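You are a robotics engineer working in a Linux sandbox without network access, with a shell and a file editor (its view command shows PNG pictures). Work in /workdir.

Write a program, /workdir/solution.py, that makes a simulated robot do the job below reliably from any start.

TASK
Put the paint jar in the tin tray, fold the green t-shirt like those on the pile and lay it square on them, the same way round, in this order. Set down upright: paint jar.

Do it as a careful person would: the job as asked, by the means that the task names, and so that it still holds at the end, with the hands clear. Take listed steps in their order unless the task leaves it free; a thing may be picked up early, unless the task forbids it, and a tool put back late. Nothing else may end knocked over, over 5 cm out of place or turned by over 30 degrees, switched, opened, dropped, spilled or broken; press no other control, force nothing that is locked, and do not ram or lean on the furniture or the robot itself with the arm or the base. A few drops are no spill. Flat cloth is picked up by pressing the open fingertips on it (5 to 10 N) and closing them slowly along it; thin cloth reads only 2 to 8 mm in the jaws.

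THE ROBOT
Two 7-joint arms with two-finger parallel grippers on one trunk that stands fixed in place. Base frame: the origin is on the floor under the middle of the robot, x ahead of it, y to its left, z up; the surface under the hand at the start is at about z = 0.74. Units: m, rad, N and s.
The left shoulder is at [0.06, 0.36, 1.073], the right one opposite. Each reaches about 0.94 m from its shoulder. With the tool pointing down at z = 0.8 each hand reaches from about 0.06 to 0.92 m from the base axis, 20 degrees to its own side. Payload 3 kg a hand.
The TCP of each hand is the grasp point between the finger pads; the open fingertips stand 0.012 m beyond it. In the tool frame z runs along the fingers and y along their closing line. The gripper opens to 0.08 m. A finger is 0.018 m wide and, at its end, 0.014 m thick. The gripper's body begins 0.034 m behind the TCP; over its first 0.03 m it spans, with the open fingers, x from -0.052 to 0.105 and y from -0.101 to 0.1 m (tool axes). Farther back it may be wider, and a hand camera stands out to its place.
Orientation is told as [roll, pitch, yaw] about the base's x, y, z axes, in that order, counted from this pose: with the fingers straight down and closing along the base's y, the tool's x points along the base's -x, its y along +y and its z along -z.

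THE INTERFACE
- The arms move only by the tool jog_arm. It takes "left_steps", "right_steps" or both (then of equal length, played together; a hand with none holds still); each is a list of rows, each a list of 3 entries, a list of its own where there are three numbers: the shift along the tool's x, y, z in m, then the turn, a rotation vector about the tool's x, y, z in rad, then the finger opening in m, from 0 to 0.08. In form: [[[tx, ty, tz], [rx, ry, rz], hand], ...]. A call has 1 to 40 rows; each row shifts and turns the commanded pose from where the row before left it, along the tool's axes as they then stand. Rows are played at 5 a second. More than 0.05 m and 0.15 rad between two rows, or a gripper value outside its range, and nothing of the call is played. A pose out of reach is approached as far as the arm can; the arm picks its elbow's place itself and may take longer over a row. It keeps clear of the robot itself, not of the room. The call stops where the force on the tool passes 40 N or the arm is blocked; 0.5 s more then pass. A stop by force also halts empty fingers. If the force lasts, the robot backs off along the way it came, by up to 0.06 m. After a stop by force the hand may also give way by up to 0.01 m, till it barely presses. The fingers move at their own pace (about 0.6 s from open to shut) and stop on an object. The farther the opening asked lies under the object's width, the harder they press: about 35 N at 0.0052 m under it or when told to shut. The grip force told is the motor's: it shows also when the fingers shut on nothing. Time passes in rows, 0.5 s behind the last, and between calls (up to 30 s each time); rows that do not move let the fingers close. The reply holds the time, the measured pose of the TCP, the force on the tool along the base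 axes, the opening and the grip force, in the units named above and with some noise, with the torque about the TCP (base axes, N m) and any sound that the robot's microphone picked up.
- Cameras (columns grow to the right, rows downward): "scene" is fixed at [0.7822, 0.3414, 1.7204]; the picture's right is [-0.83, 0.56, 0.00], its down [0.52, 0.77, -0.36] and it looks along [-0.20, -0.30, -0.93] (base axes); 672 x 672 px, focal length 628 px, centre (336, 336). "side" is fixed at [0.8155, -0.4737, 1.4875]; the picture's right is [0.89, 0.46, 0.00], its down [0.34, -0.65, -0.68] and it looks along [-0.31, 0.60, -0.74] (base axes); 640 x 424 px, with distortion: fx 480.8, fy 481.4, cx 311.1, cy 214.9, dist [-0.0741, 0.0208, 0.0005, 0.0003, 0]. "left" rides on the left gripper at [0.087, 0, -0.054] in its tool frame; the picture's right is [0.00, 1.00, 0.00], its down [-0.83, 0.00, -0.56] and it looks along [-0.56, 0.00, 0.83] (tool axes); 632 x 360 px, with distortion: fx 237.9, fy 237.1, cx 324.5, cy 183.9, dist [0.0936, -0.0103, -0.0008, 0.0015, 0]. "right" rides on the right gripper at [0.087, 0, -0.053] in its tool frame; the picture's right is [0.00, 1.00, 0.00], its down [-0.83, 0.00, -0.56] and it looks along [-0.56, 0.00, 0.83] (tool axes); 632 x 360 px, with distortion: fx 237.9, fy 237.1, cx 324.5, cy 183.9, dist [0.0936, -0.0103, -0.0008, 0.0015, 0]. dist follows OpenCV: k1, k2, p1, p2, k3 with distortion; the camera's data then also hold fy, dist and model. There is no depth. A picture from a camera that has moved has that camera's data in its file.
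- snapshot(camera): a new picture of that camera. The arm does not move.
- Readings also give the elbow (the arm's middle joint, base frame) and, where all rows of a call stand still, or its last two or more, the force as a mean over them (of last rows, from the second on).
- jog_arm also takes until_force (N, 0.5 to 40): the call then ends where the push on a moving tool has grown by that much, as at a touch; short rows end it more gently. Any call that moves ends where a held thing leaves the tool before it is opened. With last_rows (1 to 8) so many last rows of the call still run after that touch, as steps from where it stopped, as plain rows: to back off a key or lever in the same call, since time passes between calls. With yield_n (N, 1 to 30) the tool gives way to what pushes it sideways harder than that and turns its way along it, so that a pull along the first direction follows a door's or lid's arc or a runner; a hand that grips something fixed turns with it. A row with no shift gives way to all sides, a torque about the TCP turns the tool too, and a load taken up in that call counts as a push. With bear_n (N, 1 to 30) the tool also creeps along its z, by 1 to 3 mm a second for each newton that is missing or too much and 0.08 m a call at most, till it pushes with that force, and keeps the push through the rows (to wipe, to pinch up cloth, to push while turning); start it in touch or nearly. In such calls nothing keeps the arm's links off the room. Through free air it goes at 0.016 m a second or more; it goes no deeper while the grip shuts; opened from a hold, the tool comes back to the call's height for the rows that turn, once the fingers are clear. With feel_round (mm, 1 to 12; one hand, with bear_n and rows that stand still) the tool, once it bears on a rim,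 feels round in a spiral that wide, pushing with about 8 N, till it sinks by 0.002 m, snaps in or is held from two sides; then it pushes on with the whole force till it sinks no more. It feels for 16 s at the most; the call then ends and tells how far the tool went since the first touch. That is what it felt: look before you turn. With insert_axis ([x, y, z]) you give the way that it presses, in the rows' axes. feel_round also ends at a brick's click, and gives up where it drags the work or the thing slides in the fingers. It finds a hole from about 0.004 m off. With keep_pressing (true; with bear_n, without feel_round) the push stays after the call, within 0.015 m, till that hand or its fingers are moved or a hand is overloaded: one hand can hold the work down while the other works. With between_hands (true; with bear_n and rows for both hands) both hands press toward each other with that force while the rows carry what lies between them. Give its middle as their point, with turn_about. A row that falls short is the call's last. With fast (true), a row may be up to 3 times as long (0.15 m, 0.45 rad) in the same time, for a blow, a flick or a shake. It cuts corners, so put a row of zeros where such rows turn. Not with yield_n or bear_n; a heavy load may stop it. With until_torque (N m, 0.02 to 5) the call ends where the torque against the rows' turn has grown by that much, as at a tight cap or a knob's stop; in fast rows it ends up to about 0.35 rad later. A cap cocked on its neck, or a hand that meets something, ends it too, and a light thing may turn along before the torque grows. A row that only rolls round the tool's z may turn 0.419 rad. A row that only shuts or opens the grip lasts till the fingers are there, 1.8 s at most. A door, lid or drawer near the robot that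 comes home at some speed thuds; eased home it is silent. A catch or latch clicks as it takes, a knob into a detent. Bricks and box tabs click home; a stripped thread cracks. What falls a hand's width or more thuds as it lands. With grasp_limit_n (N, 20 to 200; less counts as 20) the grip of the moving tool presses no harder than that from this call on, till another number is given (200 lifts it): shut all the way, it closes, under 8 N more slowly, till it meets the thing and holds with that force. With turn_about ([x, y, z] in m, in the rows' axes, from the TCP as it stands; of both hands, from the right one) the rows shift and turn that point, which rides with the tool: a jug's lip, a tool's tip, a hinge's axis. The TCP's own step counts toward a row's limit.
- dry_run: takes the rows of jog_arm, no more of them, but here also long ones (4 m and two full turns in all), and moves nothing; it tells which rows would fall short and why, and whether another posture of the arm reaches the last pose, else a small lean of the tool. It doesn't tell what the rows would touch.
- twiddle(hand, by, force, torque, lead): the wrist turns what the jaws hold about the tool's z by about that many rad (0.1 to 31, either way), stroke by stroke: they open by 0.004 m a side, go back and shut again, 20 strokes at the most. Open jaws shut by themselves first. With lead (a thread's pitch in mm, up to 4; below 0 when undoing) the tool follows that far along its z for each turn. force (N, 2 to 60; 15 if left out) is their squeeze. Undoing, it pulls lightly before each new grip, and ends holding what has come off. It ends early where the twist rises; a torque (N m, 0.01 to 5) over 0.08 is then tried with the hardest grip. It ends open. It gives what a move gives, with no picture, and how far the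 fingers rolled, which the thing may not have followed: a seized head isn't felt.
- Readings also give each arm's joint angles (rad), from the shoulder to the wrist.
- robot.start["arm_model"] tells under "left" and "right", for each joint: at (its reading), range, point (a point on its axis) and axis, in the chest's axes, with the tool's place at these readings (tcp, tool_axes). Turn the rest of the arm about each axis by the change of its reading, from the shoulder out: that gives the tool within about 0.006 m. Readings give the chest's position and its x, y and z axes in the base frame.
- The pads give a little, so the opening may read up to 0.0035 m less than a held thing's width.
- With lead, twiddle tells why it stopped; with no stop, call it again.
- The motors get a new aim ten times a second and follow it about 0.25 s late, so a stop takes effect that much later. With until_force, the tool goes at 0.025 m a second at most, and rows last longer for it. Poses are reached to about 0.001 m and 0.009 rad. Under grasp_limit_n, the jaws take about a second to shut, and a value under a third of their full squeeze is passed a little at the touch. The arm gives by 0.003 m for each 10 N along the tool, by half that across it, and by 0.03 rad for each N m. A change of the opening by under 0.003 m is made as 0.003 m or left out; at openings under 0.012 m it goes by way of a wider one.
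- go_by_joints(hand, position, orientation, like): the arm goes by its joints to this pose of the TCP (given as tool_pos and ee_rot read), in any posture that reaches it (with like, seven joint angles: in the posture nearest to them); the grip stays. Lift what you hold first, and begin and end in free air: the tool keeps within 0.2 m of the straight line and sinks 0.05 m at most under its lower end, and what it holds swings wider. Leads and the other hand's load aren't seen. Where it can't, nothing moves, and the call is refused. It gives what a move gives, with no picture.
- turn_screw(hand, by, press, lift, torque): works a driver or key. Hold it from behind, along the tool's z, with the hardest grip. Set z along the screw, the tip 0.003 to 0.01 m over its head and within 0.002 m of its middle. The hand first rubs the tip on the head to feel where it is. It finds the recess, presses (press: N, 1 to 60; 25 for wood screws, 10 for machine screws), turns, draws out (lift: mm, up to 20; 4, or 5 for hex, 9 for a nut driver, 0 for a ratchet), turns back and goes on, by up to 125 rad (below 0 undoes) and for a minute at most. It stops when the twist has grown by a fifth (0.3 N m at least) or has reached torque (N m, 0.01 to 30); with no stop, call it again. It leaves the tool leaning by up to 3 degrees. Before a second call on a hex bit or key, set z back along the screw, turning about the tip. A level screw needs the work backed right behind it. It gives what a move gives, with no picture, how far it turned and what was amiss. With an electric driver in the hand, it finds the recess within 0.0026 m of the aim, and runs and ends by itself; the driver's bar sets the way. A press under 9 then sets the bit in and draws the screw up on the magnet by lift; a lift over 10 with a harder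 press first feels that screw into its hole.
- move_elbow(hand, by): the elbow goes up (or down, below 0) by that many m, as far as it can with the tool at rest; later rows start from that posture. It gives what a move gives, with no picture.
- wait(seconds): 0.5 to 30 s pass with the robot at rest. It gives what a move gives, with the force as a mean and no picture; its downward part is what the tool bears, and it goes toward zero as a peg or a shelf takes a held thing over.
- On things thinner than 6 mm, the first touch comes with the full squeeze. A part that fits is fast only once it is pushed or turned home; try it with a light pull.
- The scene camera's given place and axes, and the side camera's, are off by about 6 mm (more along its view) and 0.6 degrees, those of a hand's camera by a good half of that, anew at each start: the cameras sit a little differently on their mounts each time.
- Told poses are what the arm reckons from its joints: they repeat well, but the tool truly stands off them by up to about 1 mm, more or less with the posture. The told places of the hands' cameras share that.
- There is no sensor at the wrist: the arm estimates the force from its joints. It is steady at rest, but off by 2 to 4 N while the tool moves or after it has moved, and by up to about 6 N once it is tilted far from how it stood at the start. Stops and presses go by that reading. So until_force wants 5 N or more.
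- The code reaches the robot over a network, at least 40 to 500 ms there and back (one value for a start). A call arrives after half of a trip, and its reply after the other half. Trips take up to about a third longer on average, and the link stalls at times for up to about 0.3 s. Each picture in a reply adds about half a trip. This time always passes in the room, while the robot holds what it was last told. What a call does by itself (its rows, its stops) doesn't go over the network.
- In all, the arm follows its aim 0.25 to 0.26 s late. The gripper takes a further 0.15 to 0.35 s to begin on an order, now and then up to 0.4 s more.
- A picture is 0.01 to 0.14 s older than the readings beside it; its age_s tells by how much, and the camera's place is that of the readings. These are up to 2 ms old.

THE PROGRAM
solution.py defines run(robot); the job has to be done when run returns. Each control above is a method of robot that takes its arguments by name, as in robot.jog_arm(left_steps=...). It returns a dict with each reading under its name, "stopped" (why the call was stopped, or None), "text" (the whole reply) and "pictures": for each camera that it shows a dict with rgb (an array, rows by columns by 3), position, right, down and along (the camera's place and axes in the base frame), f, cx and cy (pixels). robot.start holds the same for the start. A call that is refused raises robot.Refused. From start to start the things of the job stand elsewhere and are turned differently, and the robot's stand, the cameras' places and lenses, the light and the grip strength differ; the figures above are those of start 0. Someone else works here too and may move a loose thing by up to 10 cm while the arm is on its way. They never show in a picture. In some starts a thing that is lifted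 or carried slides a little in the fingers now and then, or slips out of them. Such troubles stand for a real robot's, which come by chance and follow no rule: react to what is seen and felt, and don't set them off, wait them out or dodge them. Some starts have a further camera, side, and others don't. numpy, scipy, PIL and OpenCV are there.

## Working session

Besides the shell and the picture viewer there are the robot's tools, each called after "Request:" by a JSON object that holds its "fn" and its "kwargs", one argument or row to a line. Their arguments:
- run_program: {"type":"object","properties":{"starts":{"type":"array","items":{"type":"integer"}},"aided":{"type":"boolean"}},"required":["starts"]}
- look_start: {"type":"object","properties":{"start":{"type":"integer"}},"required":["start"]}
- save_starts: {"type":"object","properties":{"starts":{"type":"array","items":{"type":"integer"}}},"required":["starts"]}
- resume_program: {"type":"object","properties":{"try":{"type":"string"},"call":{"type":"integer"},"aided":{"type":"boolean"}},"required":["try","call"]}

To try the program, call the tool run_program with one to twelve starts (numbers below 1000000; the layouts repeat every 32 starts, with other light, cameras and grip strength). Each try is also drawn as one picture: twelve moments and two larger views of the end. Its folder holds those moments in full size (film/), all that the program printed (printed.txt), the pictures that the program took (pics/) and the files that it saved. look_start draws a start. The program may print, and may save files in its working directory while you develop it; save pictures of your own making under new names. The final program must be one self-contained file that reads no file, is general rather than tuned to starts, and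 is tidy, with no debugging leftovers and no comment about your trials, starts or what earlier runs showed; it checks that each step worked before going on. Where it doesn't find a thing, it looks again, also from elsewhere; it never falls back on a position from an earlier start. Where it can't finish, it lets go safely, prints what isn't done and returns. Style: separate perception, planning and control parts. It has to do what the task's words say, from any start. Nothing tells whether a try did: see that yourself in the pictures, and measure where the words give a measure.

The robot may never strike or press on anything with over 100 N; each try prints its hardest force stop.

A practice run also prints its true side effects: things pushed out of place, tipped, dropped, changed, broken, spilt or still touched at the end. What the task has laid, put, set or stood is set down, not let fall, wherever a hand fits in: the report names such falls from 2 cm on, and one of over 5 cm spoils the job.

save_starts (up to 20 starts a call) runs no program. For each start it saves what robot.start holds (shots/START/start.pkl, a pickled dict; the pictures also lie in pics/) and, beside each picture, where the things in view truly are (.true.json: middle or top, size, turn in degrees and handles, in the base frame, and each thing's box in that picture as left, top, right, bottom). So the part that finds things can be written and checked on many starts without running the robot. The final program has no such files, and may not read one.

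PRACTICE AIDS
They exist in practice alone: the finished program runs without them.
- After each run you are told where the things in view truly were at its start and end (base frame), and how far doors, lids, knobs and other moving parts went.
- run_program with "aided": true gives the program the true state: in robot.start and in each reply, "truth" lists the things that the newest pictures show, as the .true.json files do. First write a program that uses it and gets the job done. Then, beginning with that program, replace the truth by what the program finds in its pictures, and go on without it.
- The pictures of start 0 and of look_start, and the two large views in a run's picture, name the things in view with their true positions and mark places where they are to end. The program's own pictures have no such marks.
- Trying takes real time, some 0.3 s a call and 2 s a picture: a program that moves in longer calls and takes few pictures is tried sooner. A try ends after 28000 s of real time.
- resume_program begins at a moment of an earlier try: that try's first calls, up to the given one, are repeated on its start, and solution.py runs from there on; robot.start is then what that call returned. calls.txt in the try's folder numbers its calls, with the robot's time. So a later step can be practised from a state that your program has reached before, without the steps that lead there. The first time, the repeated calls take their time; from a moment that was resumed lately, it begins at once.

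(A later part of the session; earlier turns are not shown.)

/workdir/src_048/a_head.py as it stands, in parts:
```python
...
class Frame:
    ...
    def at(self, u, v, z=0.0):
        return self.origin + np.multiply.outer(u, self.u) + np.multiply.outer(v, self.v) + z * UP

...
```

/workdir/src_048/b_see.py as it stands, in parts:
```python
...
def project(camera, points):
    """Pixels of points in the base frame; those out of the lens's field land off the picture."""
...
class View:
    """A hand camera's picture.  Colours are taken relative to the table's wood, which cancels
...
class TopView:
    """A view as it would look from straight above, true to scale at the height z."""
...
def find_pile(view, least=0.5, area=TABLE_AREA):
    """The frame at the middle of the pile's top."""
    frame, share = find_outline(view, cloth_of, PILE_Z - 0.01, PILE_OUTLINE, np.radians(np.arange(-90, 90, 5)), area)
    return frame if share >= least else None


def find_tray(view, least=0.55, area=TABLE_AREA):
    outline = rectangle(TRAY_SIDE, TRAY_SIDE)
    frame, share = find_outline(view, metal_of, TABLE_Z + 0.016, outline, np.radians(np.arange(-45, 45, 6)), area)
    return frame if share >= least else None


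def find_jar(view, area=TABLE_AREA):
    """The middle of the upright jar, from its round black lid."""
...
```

View /workdir/tmp/a.png

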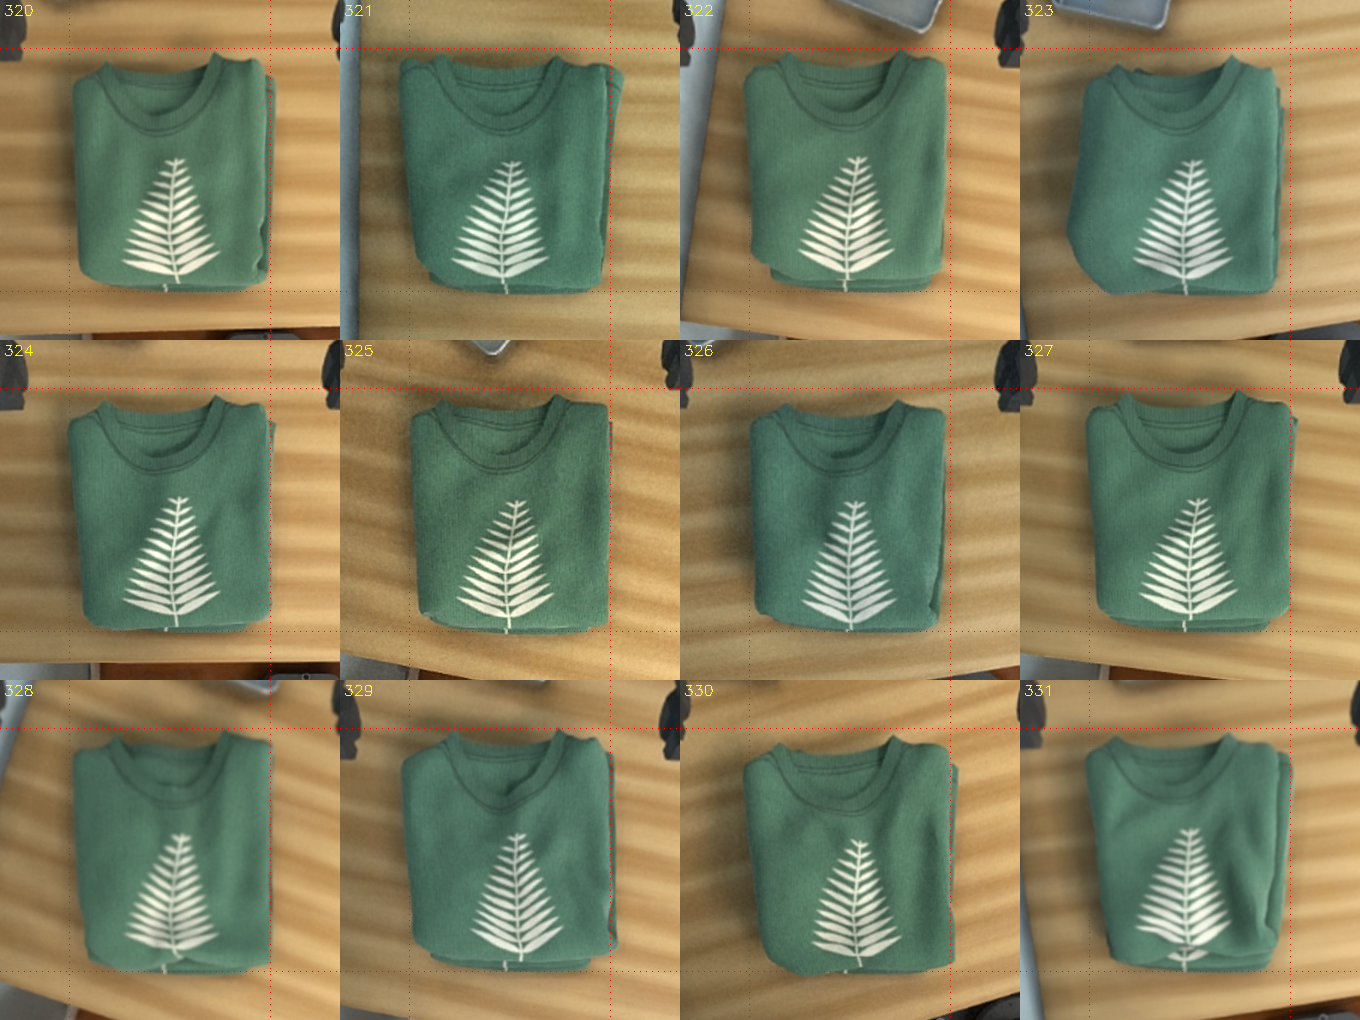

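Request:
{"fn": "run_program", "kwargs": {
  "starts": [332,333,334,335,336,337,338,339,340,341]
}}

```text
start 332: the program ran to its end; ended at 187 s after 99 calls; force stops 0; side effects: none; picture: runs/049_start332/film.png
truly, at the start (base frame, m): paint jar middle [0.801, 0.166, 0.764], turned 95.0 degrees; tin tray top [0.859, 0.311, 0.744], turned -101.0 degrees; green t-shirt middle [0.641, -0.193, 0.742], its own corners (two of the hem, then the upper outer ends) [[0.419, -0.371, 0.742], [0.401, -0.039, 0.742], [0.742, 0.065, 0.744], [0.769, -0.439, 0.743]], the middle of its top edge [0.844, -0.182, 0.742], 100% lying open; folded green t-shirt middle [0.572, 0.329, 0.771], turned -89.0 degrees; folded green t-shirt middle [0.571, 0.32, 0.75], turned -91.0 degrees
truly, at the end (base frame, m): paint jar middle [0.855, 0.313, 0.768], turned 95.0 degrees; tin tray top [0.859, 0.311, 0.744], turned -101.0 degrees; green t-shirt middle [0.57, 0.331, 0.793], its own corners (two of the hem, then the upper outer ends) [[0.678, 0.398, 0.782], [0.652, 0.246, 0.789], [0.603, 0.375, 0.792], [0.578, 0.282, 0.783]], the middle of its top edge [0.677, 0.35, 0.787], 28% lying open; folded green t-shirt middle [0.572, 0.329, 0.771], turned -89.0 degrees; folded green t-shirt middle [0.571, 0.32, 0.75], turned -91.0 degrees

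start 333: the program ran to its end; ended at 171 s after 100 calls; force stops 0; side effects: none; picture: runs/049_start333/film.png
truly, at the start (base frame, m): paint jar middle [0.626, 0.203, 0.764], turned -127.0 degrees; tin tray top [0.683, 0.376, 0.744], turned -113.0 degrees; green t-shirt middle [0.494, -0.108, 0.742], its own corners (two of the hem, then the upper outer ends) [[0.27, -0.284, 0.742], [0.256, 0.049, 0.742], [0.598, 0.149, 0.743], [0.619, -0.355, 0.743]], the middle of its top edge [0.697, -0.099, 0.742], 100% lying open; tin tray middle [0.683, 0.376, 0.75], turned -113.0 degrees; folded green t-shirt middle [0.426, 0.287, 0.771], turned -96.0 degrees; folded green t-shirt middle [0.424, 0.273, 0.75], turned -99.0 degrees
truly, at the end (base frame, m): paint jar middle [0.684, 0.379, 0.768], turned -127.0 degrees; tin tray top [0.683, 0.376, 0.744], turned -113.0 degrees; green t-shirt middle [0.414, 0.283, 0.795], its own corners (two of the hem, then the upper outer ends) [[0.526, 0.33, 0.783], [0.503, 0.191, 0.794], [0.436, 0.285, 0.786], [0.388, 0.306, 0.783]], the middle of its top edge [0.511, 0.28, 0.788], 27% lying open; folded green t-shirt middle [0.427, 0.287, 0.771], turned -96.0 degrees; folded green t-shirt middle [0.424, 0.273, 0.75], turned -99.0 degrees

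start 334: the program ran to its end; ended at 162 s after 94 calls; force stops 0; side effects: none; picture: runs/049_start334/film.png
truly, at the start (base frame, m): paint jar middle [0.68, 0.15, 0.764], turned -93.0 degrees; tin tray top [0.707, 0.37, 0.744], turned -91.0 degrees; green t-shirt middle [0.554, -0.136, 0.742], its own corners (two of the hem, then the upper outer ends) [[0.327, -0.308, 0.742], [0.318, 0.025, 0.742], [0.662, 0.119, 0.743], [0.676, -0.385, 0.743]], the middle of its top edge [0.757, -0.131, 0.742], 100% lying open; folded green t-shirt middle [0.483, 0.363, 0.771], turned -93.0 degrees; folded green t-shirt middle [0.481, 0.351, 0.75], turned -96.0 degrees; tin tray middle [0.707, 0.37, 0.75], turned -91.0 degrees
truly, at the end (base frame, m): paint jar middle [0.708, 0.38, 0.768], turned -94.0 degrees; tin tray top [0.707, 0.37, 0.744], turned -91.0 degrees; green t-shirt middle [0.472, 0.365, 0.793], its own corners (two of the hem, then the upper outer ends) [[0.58, 0.426, 0.783], [0.549, 0.28, 0.786], [0.502, 0.344, 0.788], [0.478, 0.325, 0.783]], the middle of its top edge [0.582, 0.369, 0.79], 28% lying open; folded green t-shirt middle [0.483, 0.363, 0.771], turned -93.0 degrees; folded green t-shirt middle [0.481, 0.351, 0.75], turned -96.0 degrees; tin tray middle [0.707, 0.37, 0.75], turned -91.0 degrees

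start 335: the program ran to its end; ended at 155 s after 91 calls; force stops 0; side effects: none; picture: runs/049_start335/film.png
truly, at the start (base frame, m): paint jar middle [0.776, 0.197, 0.764], turned 40.0 degrees; tin tray top [0.821, 0.336, 0.744], turned -90.0 degrees; green t-shirt middle [0.646, -0.152, 0.742], its own corners (two of the hem, then the upper outer ends) [[0.394, -0.286, 0.742], [0.439, 0.044, 0.742], [0.793, 0.083, 0.743], [0.726, -0.417, 0.743]], the middle of its top edge [0.847, -0.179, 0.742], 100% lying open; folded green t-shirt middle [0.511, 0.311, 0.771], turned -91.0 degrees; folded green t-shirt middle [0.509, 0.301, 0.75], turned -93.0 degrees; tin tray middle [0.821, 0.336, 0.75], turned -90.0 degrees
truly, at the end (base frame, m): paint jar middle [0.821, 0.339, 0.768], turned 40.0 degrees; tin tray top [0.821, 0.336, 0.744], turned -90.0 degrees; green t-shirt middle [0.5, 0.306, 0.793], its own corners (two of the hem, then the upper outer ends) [[0.601, 0.381, 0.783], [0.59, 0.216, 0.787], [0.532, 0.285, 0.786], [0.506, 0.271, 0.783]], the middle of its top edge [0.612, 0.317, 0.786], 29% lying open; folded green t-shirt middle [0.511, 0.311, 0.771], turned -91.0 degrees; folded green t-shirt middle [0.509, 0.301, 0.75], turned -93.0 degrees

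start 336: the program ran to its end; ended at 180 s after 88 calls; force stops 0; side effects: none; picture: runs/049_start336/film.png
truly, at the start (base frame, m): paint jar middle [0.647, 0.151, 0.764], turned 70.0 degrees; tin tray top [0.722, 0.322, 0.744], turned -54.0 degrees; green t-shirt middle [0.64, -0.186, 0.742], its own corners (two of the hem, then the upper outer ends) [[0.406, -0.349, 0.742], [0.412, -0.016, 0.742], [0.759, 0.064, 0.743], [0.75, -0.441, 0.743]], the middle of its top edge [0.843, -0.19, 0.742], 100% lying open; folded green t-shirt middle [0.472, 0.367, 0.771], turned -88.0 degrees; folded green t-shirt middle [0.472, 0.359, 0.75], turned -90.0 degrees; tin tray middle [0.722, 0.322, 0.75], turned -54.0 degrees
truly, at the end (base frame, m): paint jar middle [0.725, 0.321, 0.768], turned 70.0 degrees; tin tray top [0.722, 0.322, 0.744], turned -54.0 degrees; green t-shirt middle [0.462, 0.366, 0.794], its own corners (two of the hem, then the upper outer ends) [[0.57, 0.447, 0.783], [0.554, 0.287, 0.788], [0.477, 0.375, 0.79], [0.464, 0.332, 0.783]], the middle of its top edge [0.571, 0.381, 0.786], 28% lying open; folded green t-shirt middle [0.472, 0.367, 0.771], turned -88.0 degrees; folded green t-shirt middle [0.472, 0.359, 0.75], turned -90.0 degrees

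start 337: the program ran to its end; ended at 158 s after 88 calls; force stops 0; side effects: none; picture: runs/049_start337/film.png
truly, at the start (base frame, m): paint jar middle [0.619, 0.181, 0.764], turned 31.0 degrees; tin tray top [0.654, 0.335, 0.744], turned -89.0 degrees; green t-shirt middle [0.51, -0.17, 0.742], its own corners (two of the hem, then the upper outer ends) [[0.3, -0.363, 0.742], [0.26, -0.033, 0.742], [0.594, 0.094, 0.743], [0.654, -0.407, 0.743]], the middle of its top edge [0.711, -0.146, 0.742], 100% lying open; folded green t-shirt middle [0.418, 0.343, 0.771], turned -77.0 degrees; folded green t-shirt middle [0.42, 0.341, 0.75], turned -79.0 degrees; tin tray middle [0.654, 0.335, 0.75], turned -89.0 degrees
truly, at the end (base frame, m): paint jar middle [0.657, 0.338, 0.768], turned 31.0 degrees; tin tray top [0.654, 0.335, 0.744], turned -89.0 degrees; green t-shirt middle [0.401, 0.335, 0.795], its own corners (two of the hem, then the upper outer ends) [[0.483, 0.39, 0.783], [0.514, 0.298, 0.788], [0.427, 0.324, 0.787], [0.404, 0.324, 0.782]], the middle of its top edge [0.507, 0.36, 0.783], 27% lying open; folded green t-shirt middle [0.418, 0.343, 0.771], turned -77.0 degrees; folded green t-shirt middle [0.42, 0.341, 0.75], turned -79.0 degrees; tin tray middle [0.654, 0.335, 0.75], turned -89.0 degrees

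start 338: the program ran to its end; ended at 182 s after 97 calls; force stops 0; side effects: none; picture: runs/049_start338/film.png
truly, at the start (base frame, m): paint jar middle [0.766, 0.198, 0.764], turned 83.0 degrees; tin tray top [0.766, 0.307, 0.744], turned -100.0 degrees; green t-shirt middle [0.646, -0.152, 0.742], its own corners (two of the hem, then the upper outer ends) [[0.417, -0.323, 0.742], [0.412, 0.01, 0.742], [0.757, 0.102, 0.743], [0.765, -0.402, 0.743]], the middle of its top edge [0.849, -0.149, 0.742], 100% lying open; folded green t-shirt middle [0.539, 0.298, 0.771], turned -90.0 degrees; folded green t-shirt middle [0.538, 0.289, 0.75], turned -93.0 degrees; tin tray middle [0.766, 0.307, 0.75], turned -100.0 degrees
truly, at the end (base frame, m): paint jar middle [0.763, 0.305, 0.768], turned 83.0 degrees; tin tray top [0.766, 0.307, 0.744], turned -100.0 degrees; green t-shirt middle [0.53, 0.291, 0.794], its own corners (two of the hem, then the upper outer ends) [[0.63, 0.345, 0.783], [0.626, 0.212, 0.787], [0.563, 0.271, 0.789], [0.544, 0.239, 0.783]], the middle of its top edge [0.641, 0.305, 0.788], 27% lying open; folded green t-shirt middle [0.539, 0.298, 0.771], turned -90.0 degrees; folded green t-shirt middle [0.538, 0.289, 0.75], turned -93.0 degrees

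start 339: the program ran to its end; ended at 178 s after 87 calls; force stops 0; side effects: none; picture: runs/049_start339/film.png
truly, at the start (base frame, m): paint jar middle [0.795, 0.205, 0.764], turned -115.0 degrees; tin tray top [0.767, 0.369, 0.744], turned -85.0 degrees; green t-shirt middle [0.633, -0.155, 0.742], its own corners (two of the hem, then the upper outer ends) [[0.475, -0.392, 0.742], [0.357, -0.081, 0.742], [0.651, 0.122, 0.743], [0.829, -0.35, 0.743]], the middle of its top edge [0.822, -0.083, 0.742], 100% lying open; folded green t-shirt middle [0.486, 0.224, 0.771], turned -84.0 degrees; folded green t-shirt middle [0.488, 0.219, 0.75], turned -87.0 degrees; tin tray middle [0.767, 0.369, 0.75], turned -85.0 degrees
truly, at the end (base frame, m): paint jar middle [0.767, 0.369, 0.768], turned -117.0 degrees; tin tray top [0.767, 0.369, 0.744], turned -85.0 degrees; green t-shirt middle [0.48, 0.214, 0.795], its own corners (two of the hem, then the upper outer ends) [[0.581, 0.283, 0.783], [0.58, 0.143, 0.788], [0.507, 0.234, 0.794], [0.459, 0.207, 0.783]], the middle of its top edge [0.585, 0.238, 0.786], 27% lying open; folded green t-shirt middle [0.486, 0.224, 0.771], turned -84.0 degrees; folded green t-shirt middle [0.488, 0.219, 0.75], turned -87.0 degrees

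start 340: the program ran to its end; ended at 159 s after 87 calls; force stops 0; side effects: none; picture: runs/049_start340/film.png
truly, at the start (base frame, m): paint jar middle [0.787, 0.154, 0.764], turned 171.0 degrees; tin tray top [0.82, 0.344, 0.744], turned -57.0 degrees; green t-shirt middle [0.605, -0.183, 0.742], its own corners (two of the hem, then the upper outer ends) [[0.38, -0.357, 0.742], [0.368, -0.024, 0.742], [0.711, 0.073, 0.743], [0.729, -0.431, 0.743]], the middle of its top edge [0.808, -0.176, 0.742], 100% lying open; folded green t-shirt middle [0.516, 0.228, 0.771], turned -81.0 degrees; folded green t-shirt middle [0.518, 0.226, 0.75], turned -83.0 degrees
truly, at the end (base frame, m): paint jar middle [0.819, 0.342, 0.768], turned 171.0 degrees; tin tray top [0.82, 0.344, 0.744], turned -57.0 degrees; green t-shirt middle [0.513, 0.224, 0.794], its own corners (two of the hem, then the upper outer ends) [[0.617, 0.306, 0.781], [0.612, 0.16, 0.788], [0.547, 0.203, 0.791], [0.535, 0.179, 0.783]], the middle of its top edge [0.619, 0.25, 0.789], 27% lying open; folded green t-shirt middle [0.516, 0.228, 0.771], turned -81.0 degrees; folded green t-shirt middle [0.518, 0.226, 0.75], turned -83.0 degrees

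start 341: the program ran to its end; ended at 154 s after 86 calls; force stops 0; side effects: none; picture: runs/049_start341/film.png
truly, at the start (base frame, m): paint jar middle [0.758, 0.176, 0.764], turned 106.0 degrees; tin tray top [0.853, 0.301, 0.744], turned -98.0 degrees; green t-shirt middle [0.608, -0.168, 0.742], its own corners (two of the hem, then the upper outer ends) [[0.387, -0.348, 0.742], [0.367, -0.016, 0.742], [0.706, 0.091, 0.743], [0.738, -0.412, 0.743]], the middle of its top edge [0.81, -0.155, 0.742], 100% lying open; folded green t-shirt middle [0.512, 0.299, 0.771], turned -81.0 degrees; folded green t-shirt middle [0.514, 0.297, 0.75], turned -83.0 degrees; tin tray middle [0.853, 0.301, 0.75], turned -98.0 degrees
truly, at the end (base frame, m): paint jar middle [0.851, 0.302, 0.768], turned 106.0 degrees; tin tray top [0.853, 0.301, 0.744], turned -98.0 degrees; green t-shirt middle [0.504, 0.3, 0.794], its own corners (two of the hem, then the upper outer ends) [[0.612, 0.371, 0.783], [0.61, 0.246, 0.785], [0.527, 0.299, 0.79], [0.526, 0.247, 0.783]], the middle of its top edge [0.609, 0.328, 0.79], 26% lying open; folded green t-shirt middle [0.512, 0.299, 0.771], turned -81.0 degrees; folded green t-shirt middle [0.514, 0.297, 0.75], turned -83.0 degrees
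```

```bash
cd /workdir; python3 fv.py last
```

```text
   332 print off u  10 v  13 yaw   7 | beyond pile: near  -2 far  14 right   8 left  12
   333 print off u -12 v  -2 yaw   8 | beyond pile: near  -1 far   4 right  13 left   1
   334 print off u   5 v  -2 yaw  -2 | beyond pile: near  -0 far   9 right   6 left  13
   335 print off u   4 v  -1 yaw   9 | beyond pile: near  -1 far   9 right  13 left   9
   336 print off u   2 v   3 yaw   5 | beyond pile: near  -1 far   5 right  12 left  11
   337 print off u  -4 v  -7 yaw   3 | beyond pile: near   5 far   0 right   8 left   3
   338 print off u   7 v  -5 yaw  -1 | beyond pile: near  -0 far   8 right  15 left   2
   339 print off u   0 v   2 yaw   2 | beyond pile: near  -1 far  10 right  20 left  -4
   340 print off u   7 v   0 yaw   2 | beyond pile: near  -1 far  12 right  10 left   4
   341 print off u   5 v   7 yaw  -1 | beyond pile: near  -1 far   9 right  -1 left   5
```

View /workdir/tmp/a.png

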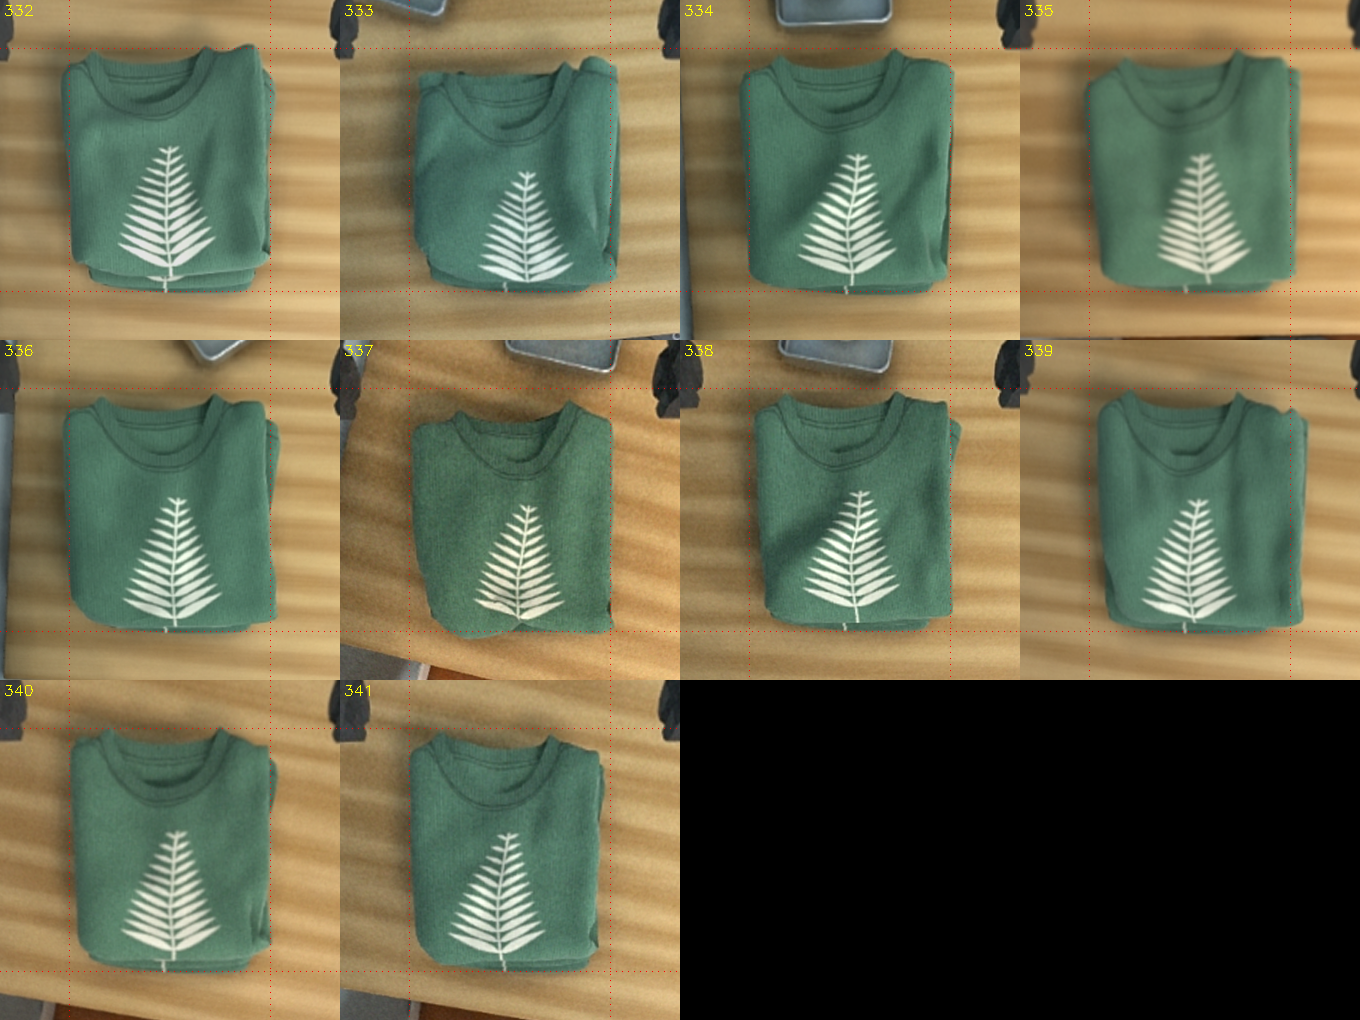

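Request:
{"fn": "run_program", "kwargs": {
  "starts": [342,343,344,345,346,347,348,349,350,351]
}}

```text
start 342: the program ran to its end; ended at 155 s after 95 calls; force stops 0; side effects: none; picture: runs/050_start342/film.png
truly, at the start (base frame, m): paint jar middle [0.78, 0.175, 0.764], turned -163.0 degrees; tin tray top [0.663, 0.377, 0.744], turned -60.0 degrees; green t-shirt middle [0.55, -0.16, 0.742], its own corners (two of the hem, then the upper outer ends) [[0.294, -0.286, 0.742], [0.35, 0.043, 0.742], [0.705, 0.069, 0.743], [0.621, -0.428, 0.743]], the middle of its top edge [0.75, -0.194, 0.742], 100% lying open; tin tray middle [0.663, 0.377, 0.75], turned -60.0 degrees; folded green t-shirt middle [0.418, 0.286, 0.771], turned -95.0 degrees; folded green t-shirt middle [0.416, 0.273, 0.75], turned -97.0 degrees
truly, at the end (base frame, m): paint jar middle [0.667, 0.372, 0.768], turned -167.0 degrees; tin tray top [0.663, 0.377, 0.744], turned -60.0 degrees; green t-shirt middle [0.402, 0.282, 0.793], its own corners (two of the hem, then the upper outer ends) [[0.52, 0.355, 0.783], [0.472, 0.183, 0.79], [0.444, 0.326, 0.795], [0.404, 0.237, 0.783]], the middle of its top edge [0.508, 0.287, 0.788], 28% lying open; folded green t-shirt middle [0.418, 0.286, 0.771], turned -95.0 degrees; folded green t-shirt middle [0.416, 0.273, 0.75], turned -97.0 degrees; tin tray middle [0.663, 0.377, 0.75], turned -60.0 degrees

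start 343: the program ran to its end; ended at 172 s after 94 calls; force stops 0; side effects: none; picture: runs/050_start343/film.png
truly, at the start (base frame, m): paint jar middle [0.707, 0.155, 0.764], turned -31.0 degrees; tin tray top [0.85, 0.328, 0.744], turned -54.0 degrees; green t-shirt middle [0.675, -0.161, 0.742], its own corners (two of the hem, then the upper outer ends) [[0.443, -0.327, 0.742], [0.444, 0.006, 0.742], [0.79, 0.091, 0.743], [0.789, -0.414, 0.743]], the middle of its top edge [0.878, -0.162, 0.742], 100% lying open; folded green t-shirt middle [0.506, 0.234, 0.771], turned -82.0 degrees; folded green t-shirt middle [0.508, 0.231, 0.75], turned -85.0 degrees
truly, at the end (base frame, m): paint jar middle [0.848, 0.324, 0.768], turned -30.0 degrees; tin tray top [0.85, 0.328, 0.744], turned -54.0 degrees; green t-shirt middle [0.495, 0.229, 0.793], its own corners (two of the hem, then the upper outer ends) [[0.584, 0.305, 0.783], [0.581, 0.165, 0.787], [0.547, 0.209, 0.79], [0.506, 0.183, 0.783]], the middle of its top edge [0.605, 0.264, 0.784], 28% lying open; folded green t-shirt middle [0.506, 0.234, 0.771], turned -82.0 degrees; folded green t-shirt middle [0.508, 0.231, 0.75], turned -85.0 degrees

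start 344: the program ran to its end; ended at 195 s after 99 calls; force stops 0; side effects: none; picture: runs/050_start344/film.png
truly, at the start (base frame, m): paint jar middle [0.785, 0.175, 0.764], turned 89.0 degrees; tin tray top [0.817, 0.362, 0.744], turned -107.0 degrees; green t-shirt middle [0.657, -0.148, 0.742], its own corners (two of the hem, then the upper outer ends) [[0.493, -0.381, 0.742], [0.383, -0.067, 0.742], [0.682, 0.128, 0.743], [0.848, -0.349, 0.743]], the middle of its top edge [0.848, -0.081, 0.742], 100% lying open; folded green t-shirt middle [0.524, 0.377, 0.771], turned -80.0 degrees; folded green t-shirt middle [0.526, 0.375, 0.75], turned -82.0 degrees; tin tray middle [0.817, 0.362, 0.75], turned -107.0 degrees
truly, at the end (base frame, m): paint jar middle [0.819, 0.365, 0.768], turned 89.0 degrees; tin tray top [0.817, 0.362, 0.744], turned -107.0 degrees; green t-shirt middle [0.516, 0.382, 0.793], its own corners (two of the hem, then the upper outer ends) [[0.611, 0.457, 0.783], [0.612, 0.357, 0.788], [0.562, 0.347, 0.793], [0.547, 0.341, 0.783]], the middle of its top edge [0.625, 0.409, 0.785], 28% lying open; folded green t-shirt middle [0.524, 0.377, 0.771], turned -80.0 degrees; folded green t-shirt middle [0.526, 0.375, 0.75], turned -82.0 degrees

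start 345: the program ran to its end; ended at 161 s after 93 calls; force stops 0; side effects: none; picture: runs/050_start345/film.png
truly, at the start (base frame, m): paint jar middle [0.701, 0.183, 0.764], turned 18.0 degrees; tin tray top [0.723, 0.325, 0.744], turned -75.0 degrees; green t-shirt middle [0.511, -0.137, 0.742], its own corners (two of the hem, then the upper outer ends) [[0.273, -0.295, 0.742], [0.286, 0.038, 0.742], [0.636, 0.111, 0.743], [0.616, -0.394, 0.743]], the middle of its top edge [0.714, -0.145, 0.742], 100% lying open; folded green t-shirt middle [0.431, 0.298, 0.771], turned -86.0 degrees; folded green t-shirt middle [0.433, 0.292, 0.75], turned -88.0 degrees; tin tray middle [0.723, 0.325, 0.75], turned -75.0 degrees
truly, at the end (base frame, m): paint jar middle [0.722, 0.326, 0.768], turned 18.0 degrees; tin tray top [0.723, 0.325, 0.744], turned -75.0 degrees; green t-shirt middle [0.422, 0.294, 0.793], its own corners (two of the hem, then the upper outer ends) [[0.517, 0.35, 0.783], [0.519, 0.225, 0.788], [0.45, 0.343, 0.795], [0.439, 0.243, 0.783]], the middle of its top edge [0.533, 0.309, 0.785], 27% lying open; folded green t-shirt middle [0.431, 0.298, 0.771], turned -86.0 degrees; folded green t-shirt middle [0.433, 0.292, 0.75], turned -88.0 degrees

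start 346: the program ran to its end; ended at 184 s after 94 calls; force stops 0; side effects: none; picture: runs/050_start346/film.png
truly, at the start (base frame, m): paint jar middle [0.741, 0.125, 0.764], turned 115.0 degrees; tin tray top [0.786, 0.355, 0.744], turned -85.0 degrees; green t-shirt middle [0.622, -0.169, 0.742], its own corners (two of the hem, then the upper outer ends) [[0.374, -0.31, 0.742], [0.409, 0.021, 0.742], [0.763, 0.07, 0.743], [0.71, -0.432, 0.743]], the middle of its top edge [0.824, -0.19, 0.742], 100% lying open; folded green t-shirt middle [0.482, 0.374, 0.771], turned -99.0 degrees; folded green t-shirt middle [0.479, 0.36, 0.75], turned -101.0 degrees; tin tray middle [0.786, 0.355, 0.75], turned -85.0 degrees
truly, at the end (base frame, m): paint jar middle [0.786, 0.354, 0.768], turned 116.0 degrees; tin tray top [0.786, 0.355, 0.744], turned -85.0 degrees; green t-shirt middle [0.469, 0.378, 0.793], its own corners (two of the hem, then the upper outer ends) [[0.575, 0.411, 0.783], [0.536, 0.301, 0.787], [0.503, 0.346, 0.788], [0.472, 0.331, 0.782]], the middle of its top edge [0.578, 0.37, 0.788], 27% lying open; folded green t-shirt middle [0.482, 0.374, 0.771], turned -99.0 degrees; folded green t-shirt middle [0.479, 0.36, 0.75], turned -101.0 degrees

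start 347: the program ran to its end; ended at 206 s after 116 calls; force stops 0; side effects: none; picture: runs/050_start347/film.png
truly, at the start (base frame, m): paint jar middle [0.711, 0.314, 0.764], turned 139.0 degrees; tin tray top [0.839, 0.388, 0.744], turned -116.0 degrees; green t-shirt middle [0.669, -0.074, 0.742], its own corners (two of the hem, then the upper outer ends) [[0.436, -0.239, 0.742], [0.439, 0.094, 0.742], [0.786, 0.178, 0.743], [0.782, -0.327, 0.743]], the middle of its top edge [0.872, -0.075, 0.742], 100% lying open; folded green t-shirt middle [0.576, 0.492, 0.771], turned -81.0 degrees; folded green t-shirt middle [0.578, 0.49, 0.75], turned -84.0 degrees; tin tray middle [0.839, 0.388, 0.75], turned -116.0 degrees
truly, at the end (base frame, m): paint jar middle [0.838, 0.386, 0.768], turned 139.0 degrees; tin tray top [0.839, 0.388, 0.744], turned -116.0 degrees; green t-shirt middle [0.58, 0.489, 0.793], its own corners (two of the hem, then the upper outer ends) [[0.683, 0.578, 0.781], [0.684, 0.431, 0.788], [0.62, 0.467, 0.791], [0.597, 0.438, 0.783]], the middle of its top edge [0.683, 0.519, 0.79], 27% lying open; folded green t-shirt middle [0.587, 0.491, 0.771], turned -80.0 degrees

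start 348: the program ran to its end; ended at 176 s after 94 calls; force stops 0; side effects: none; picture: runs/050_start348/film.png
truly, at the start (base frame, m): paint jar middle [0.674, 0.169, 0.764], turned 141.0 degrees; tin tray top [0.675, 0.388, 0.744], turned -114.0 degrees; green t-shirt middle [0.529, -0.177, 0.742], its own corners (two of the hem, then the upper outer ends) [[0.3, -0.347, 0.742], [0.295, -0.014, 0.742], [0.64, 0.077, 0.743], [0.648, -0.428, 0.743]], the middle of its top edge [0.732, -0.174, 0.742], 100% lying open; tin tray middle [0.675, 0.388, 0.75], turned -114.0 degrees; folded green t-shirt middle [0.43, 0.283, 0.771], turned -102.0 degrees; folded green t-shirt middle [0.427, 0.272, 0.75], turned -105.0 degrees
truly, at the end (base frame, m): paint jar middle [0.674, 0.385, 0.768], turned 140.0 degrees; tin tray top [0.675, 0.388, 0.744], turned -114.0 degrees; green t-shirt middle [0.417, 0.288, 0.795], its own corners (two of the hem, then the upper outer ends) [[0.519, 0.303, 0.783], [0.471, 0.208, 0.786], [0.447, 0.251, 0.793], [0.398, 0.266, 0.783]], the middle of its top edge [0.527, 0.275, 0.786], 27% lying open; folded green t-shirt middle [0.43, 0.283, 0.771], turned -102.0 degrees; folded green t-shirt middle [0.427, 0.272, 0.75], turned -105.0 degrees

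start 349: the program ran to its end; ended at 175 s after 98 calls; force stops 0; side effects: none; picture: runs/050_start349/film.png
truly, at the start (base frame, m): paint jar middle [0.724, 0.197, 0.764], turned -137.0 degrees; tin tray top [0.811, 0.34, 0.744], turned -79.0 degrees; green t-shirt middle [0.668, -0.168, 0.742], its own corners (two of the hem, then the upper outer ends) [[0.435, -0.333, 0.742], [0.438, 0.0, 0.742], [0.785, 0.083, 0.743], [0.781, -0.421, 0.743]], the middle of its top edge [0.871, -0.17, 0.742], 100% lying open; folded green t-shirt middle [0.568, 0.385, 0.771], turned -78.0 degrees; folded green t-shirt middle [0.57, 0.383, 0.75], turned -81.0 degrees; tin tray middle [0.811, 0.34, 0.75], turned -79.0 degrees
truly, at the end (base frame, m): paint jar middle [0.81, 0.338, 0.768], turned -137.0 degrees; tin tray top [0.811, 0.34, 0.744], turned -79.0 degrees; green t-shirt middle [0.56, 0.39, 0.793], its own corners (two of the hem, then the upper outer ends) [[0.654, 0.486, 0.779], [0.654, 0.325, 0.789], [0.583, 0.437, 0.792], [0.593, 0.372, 0.783]], the middle of its top edge [0.665, 0.402, 0.785], 27% lying open; folded green t-shirt middle [0.568, 0.385, 0.771], turned -78.0 degrees; folded green t-shirt middle [0.57, 0.383, 0.75], turned -81.0 degrees

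start 350: the program ran to its end; ended at 180 s after 90 calls; force stops 0; side effects: none; picture: runs/050_start350/film.png
truly, at the start (base frame, m): paint jar middle [0.715, 0.168, 0.764], turned -178.0 degrees; tin tray top [0.843, 0.34, 0.744], turned -130.0 degrees; green t-shirt middle [0.599, -0.161, 0.742], its own corners (two of the hem, then the upper outer ends) [[0.381, -0.344, 0.742], [0.355, -0.012, 0.742], [0.694, 0.1, 0.743], [0.733, -0.403, 0.743]], the middle of its top edge [0.801, -0.145, 0.742], 100% lying open; folded green t-shirt middle [0.529, 0.238, 0.771], turned -77.0 degrees; folded green t-shirt middle [0.531, 0.236, 0.75], turned -79.0 degrees; tin tray middle [0.843, 0.34, 0.75], turned -130.0 degrees
truly, at the end (base frame, m): paint jar middle [0.837, 0.337, 0.768], turned -178.0 degrees; tin tray top [0.843, 0.34, 0.744], turned -130.0 degrees; green t-shirt middle [0.52, 0.227, 0.794], its own corners (two of the hem, then the upper outer ends) [[0.597, 0.289, 0.783], [0.622, 0.184, 0.788], [0.567, 0.217, 0.79], [0.544, 0.173, 0.784]], the middle of its top edge [0.621, 0.272, 0.788], 26% lying open; folded green t-shirt middle [0.529, 0.238, 0.771], turned -77.0 degrees; folded green t-shirt middle [0.531, 0.236, 0.75], turned -79.0 degrees; tin tray middle [0.843, 0.34, 0.75], turned -130.0 degrees

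start 351: the program ran to its end; ended at 174 s after 105 calls; force stops 0; side effects: none; picture: runs/050_start351/film.png
truly, at the start (base frame, m): paint jar middle [0.769, 0.119, 0.764], turned 55.0 degrees; tin tray top [0.719, 0.353, 0.744], turned -125.0 degrees; green t-shirt middle [0.55, -0.159, 0.742], its own corners (two of the hem, then the upper outer ends) [[0.341, -0.353, 0.742], [0.3, -0.023, 0.742], [0.633, 0.105, 0.743], [0.695, -0.396, 0.743]], the middle of its top edge [0.751, -0.134, 0.742], 100% lying open; folded green t-shirt middle [0.419, 0.309, 0.771], turned -93.0 degrees; folded green t-shirt middle [0.417, 0.298, 0.75], turned -96.0 degrees; tin tray middle [0.719, 0.353, 0.75], turned -125.0 degrees
truly, at the end (base frame, m): paint jar middle [0.706, 0.46, 0.768], turned 56.0 degrees; tin tray top [0.702, 0.456, 0.744], turned -129.0 degrees; green t-shirt middle [0.407, 0.307, 0.795], its own corners (two of the hem, then the upper outer ends) [[0.505, 0.33, 0.783], [0.497, 0.225, 0.787], [0.436, 0.349, 0.801], [0.402, 0.292, 0.783]], the middle of its top edge [0.515, 0.308, 0.789], 26% lying open; folded green t-shirt middle [0.419, 0.309, 0.771], turned -93.0 degrees; folded green t-shirt middle [0.417, 0.298, 0.75], turned -96.0 degrees
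```

```bash
cd /workdir; python3 fv.py last
```

```text
   342 print off u  -9 v   2 yaw   9 | beyond pile: near   2 far  -6 right  15 left   6
   343 print off u   7 v   2 yaw   6 | beyond pile: near  -0 far  11 right  11 left   6
   344 print off u   7 v   4 yaw   1 | beyond pile: near -43 far -39 right -68 left -53
   345 print off u   2 v  -3 yaw  -2 | beyond pile: near  -1 far   6 right   7 left  -1
   346 print off u   1 v  -2 yaw   3 | beyond pile: near  -0 far   7 right   2 left  11
   347 print off u  11 v  -1 yaw   1 | beyond pile: near -11 far  20 right   7 left   2
   348 print off u   7 v   3 yaw  -4 | beyond pile: near  -1 far   2 right   3 left   3
   349 print off u  -2 v  -1 yaw  -1 | beyond pile: near  -0 far   4 right   6 left  18
   350 print off u   1 v   5 yaw   9 | beyond pile: near  -0 far   5 right   4 left  -1
   351 print off u  -1 v   0 yaw   4 | beyond pile: near   2 far   2 right   9 left   0
```

View /workdir/tmp/a.png

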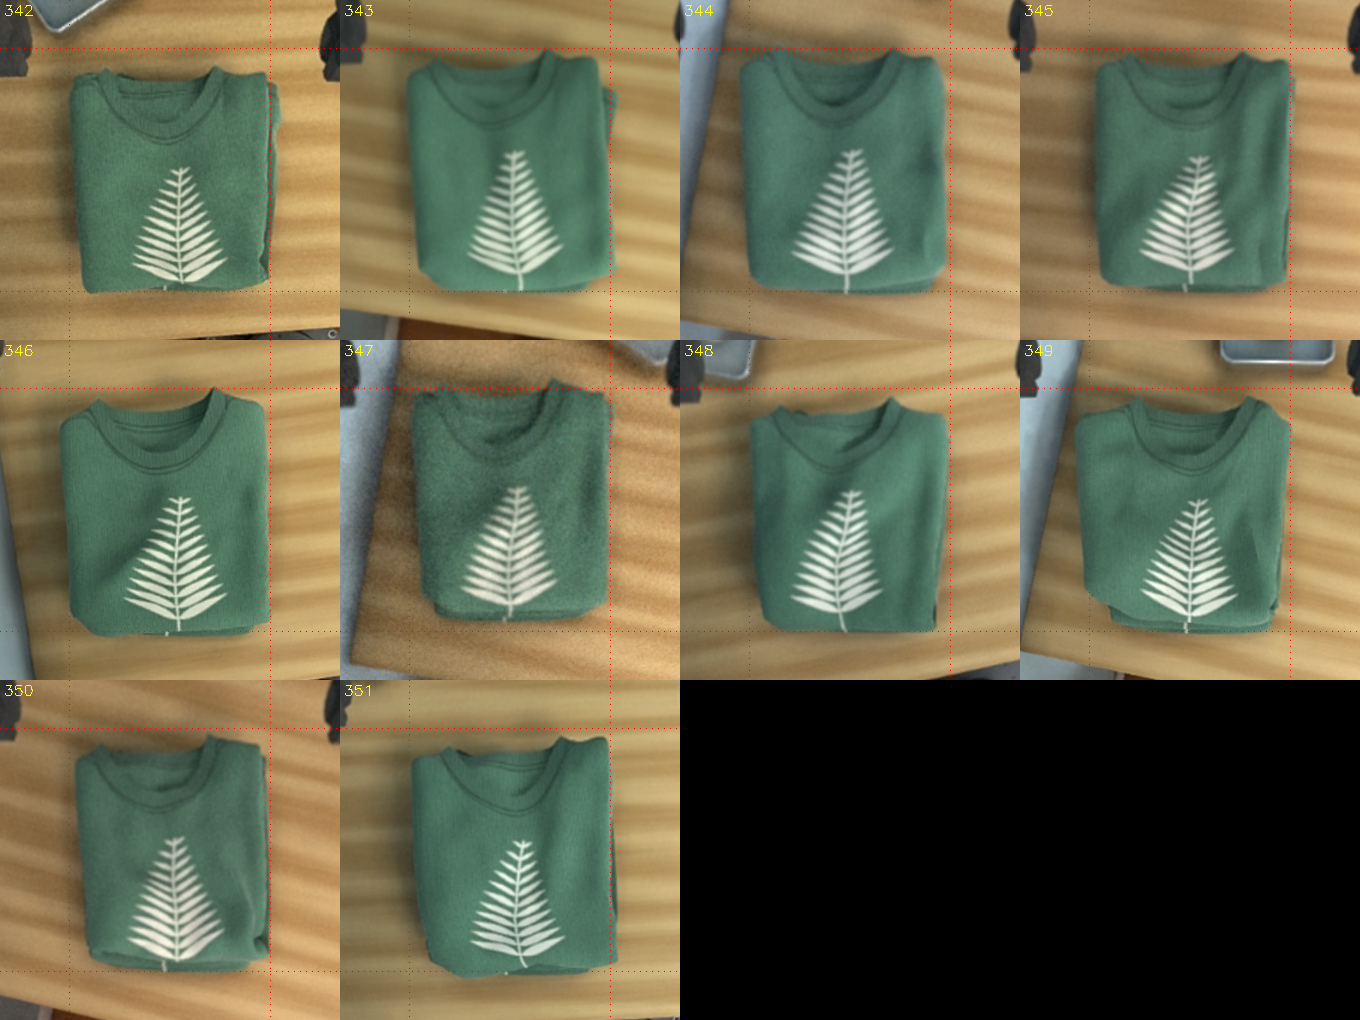

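```bash
cd /workdir; cat > /tmp/v.py <<'EOF'
import sys, cv2, json, glob, numpy as np
from PIL import Image
exec(open('src/a_head.py').read()+open('src/b_see.py').read())
def load(j):
    p={k:(np.array(v) if isinstance(v,list) else v) for k,v in json.load(open(j)).items()}
    p['rgb']=np.array(Image.open(j[:-4]+'png').convert('RGB')); return p
for j in sorted(glob.glob('runs/050_start351/pics/*_left.json')):
    p=load(j); v=View(p,0.08); t=find_tray(v,least=0.3); jar=find_jar(v)
    print(j[-13:],p['position'].round(2),t and (t.origin[:2].round(3),round(np.degrees(t.yaw))),None if jar is None else jar[:2].round(3))
fs=sorted(glob.glob('runs/050_start351/film/*.png')); print([f.split('/')[-1] for f in fs])
ims=[cv2.resize(cv2.imread(f),(440,330)) for f in fs[:3]+fs[7:10]]
d='runs/050_start344'
js=sorted(glob.glob(d+'/pics/*_left.json')); over=[j for j in js if abs(json.load(open(j))['position'][2]-1.132)<0.012]
print([o[-13:] for o in over])
b=load(over[2]); V=View(b,0.08); P=find_pile(V); t=TopView(V,P,0.772,((-.165,.165),(-.22,.22)))
U,W=np.meshgrid(t.u,t.v,indexing='ij'); im=cv2.remap(b['rgb'],*project(b,P.at(U,W,0.772)),cv2.INTER_CUBIC)[::-1,::-1,::-1]
ims+=[cv2.resize(im,(440,330)),cv2.resize(np.dstack([t.cloth[::-1,::-1]*255]*3).astype(np.uint8),(440,330)),cv2.resize(b['rgb'][...,::-1],(440,330))]
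cv2.imwrite('tmp/a.png',np.vstack([np.hstack(ims[i:i+3]) for i in (0,3,6)]))
EOF
python3 /tmp/v.py; head -30 runs/050_start351/calls.txt | tr '\n' ';'
```

```text
000_left.json [0.5  0.23 1.04] (array([0.726, 0.355]), -35) None
002_left.json [0.44 0.28 1.23] (array([0.725, 0.352]), -35) None
003_left.json [0.44 0.28 1.23] (array([0.725, 0.352]), -35) None
004_left.json [0.44 0.28 1.23] (array([0.725, 0.352]), -35) None
006_left.json [0.52 0.32 1.18] (array([0.724, 0.352]), -35) [0.772 0.114]
009_left.json [0.66 0.11 0.95] None [0.773 0.117]
011_left.json [0.69 0.12 0.87] None [0.776 0.117]
019_left.json [0.64 0.35 0.86] None None
024_left.json [0.45 0.28 1.23] (array([0.709, 0.456]), -38) [0.723 0.351]
025_left.json [0.45 0.28 1.23] (array([0.708, 0.456]), -38) [0.723 0.351]
027_left.json [0.64 0.43 0.95] (array([0.706, 0.454]), -39) [0.72  0.348]
029_left.json [0.66 0.41 0.87] None [0.722 0.346]
037_left.json [0.65 0.52 0.86] (array([0.702, 0.456]), -39) None
042_left.json [0.44 0.28 1.23] (array([0.708, 0.457]), -38) [0.714 0.462]
043_left.json [0.44 0.28 1.23] (array([0.708, 0.456]), -39) [0.715 0.463]
085_left.json [0.43 0.37 1.13] (array([0.707, 0.453]), -40) [0.714 0.459]
088_left.json [0.32 0.32 1.13] None None
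091_left.json [0.32 0.32 1.13] None None
098_left.json [ 0.58 -0.13  0.91] None None
109_left.json [0.32 0.32 1.13] None None
126_left.json [0.32 0.32 1.13] None None
128_left.json [0.45 0.28 1.23] (array([0.708, 0.457]), -39) [0.715 0.463]
129_left.json [0.45 0.28 1.23] (array([0.708, 0.456]), -39) [0.715 0.463]
['00_0s.png', '01_13s.png', '02_30s.png', '03_42s.png', '04_54s.png', '05_68s.png', '06_87s.png', '07_98s.png', '08_111s.png', '09_131s.png', '10_156s.png', '11_174s.png']
['000_left.json', '069_left.json', '072_left.json', '075_left.json', '094_left.json', '111_left.json', '118_left.json']
1 1.6 s jog_arm;2 1.8 s snapshot;3 2.2 s snapshot;4 2.5 s snapshot;5 3.9 s jog_arm;6 4.0 s snapshot;7 7.2 s jog_arm;8 7.3 s snapshot;9 8.8 s jog_arm;10 9.0 s snapshot;11 10.7 s jog_arm;12 12.7 s jog_arm;13 14.7 s jog_arm;14 15.9 s jog_arm;15 18.4 s jog_arm;16 18.5 s snapshot;17 20.0 s jog_arm;18 22.7 s jog_arm;19 24.9 s jog_arm;20 25.1 s snapshot;21 25.4 s snapshot;22 27.8 s jog_arm;23 28.0 s snapshot;24 29.3 s jog_arm;25 29.5 s snapshot;26 30.4 s jog_arm;27 32.4 s jog_arm;28 34.4 s jog_arm;29 35.6 s jog_arm;30 37.1 s jog_arm;
```

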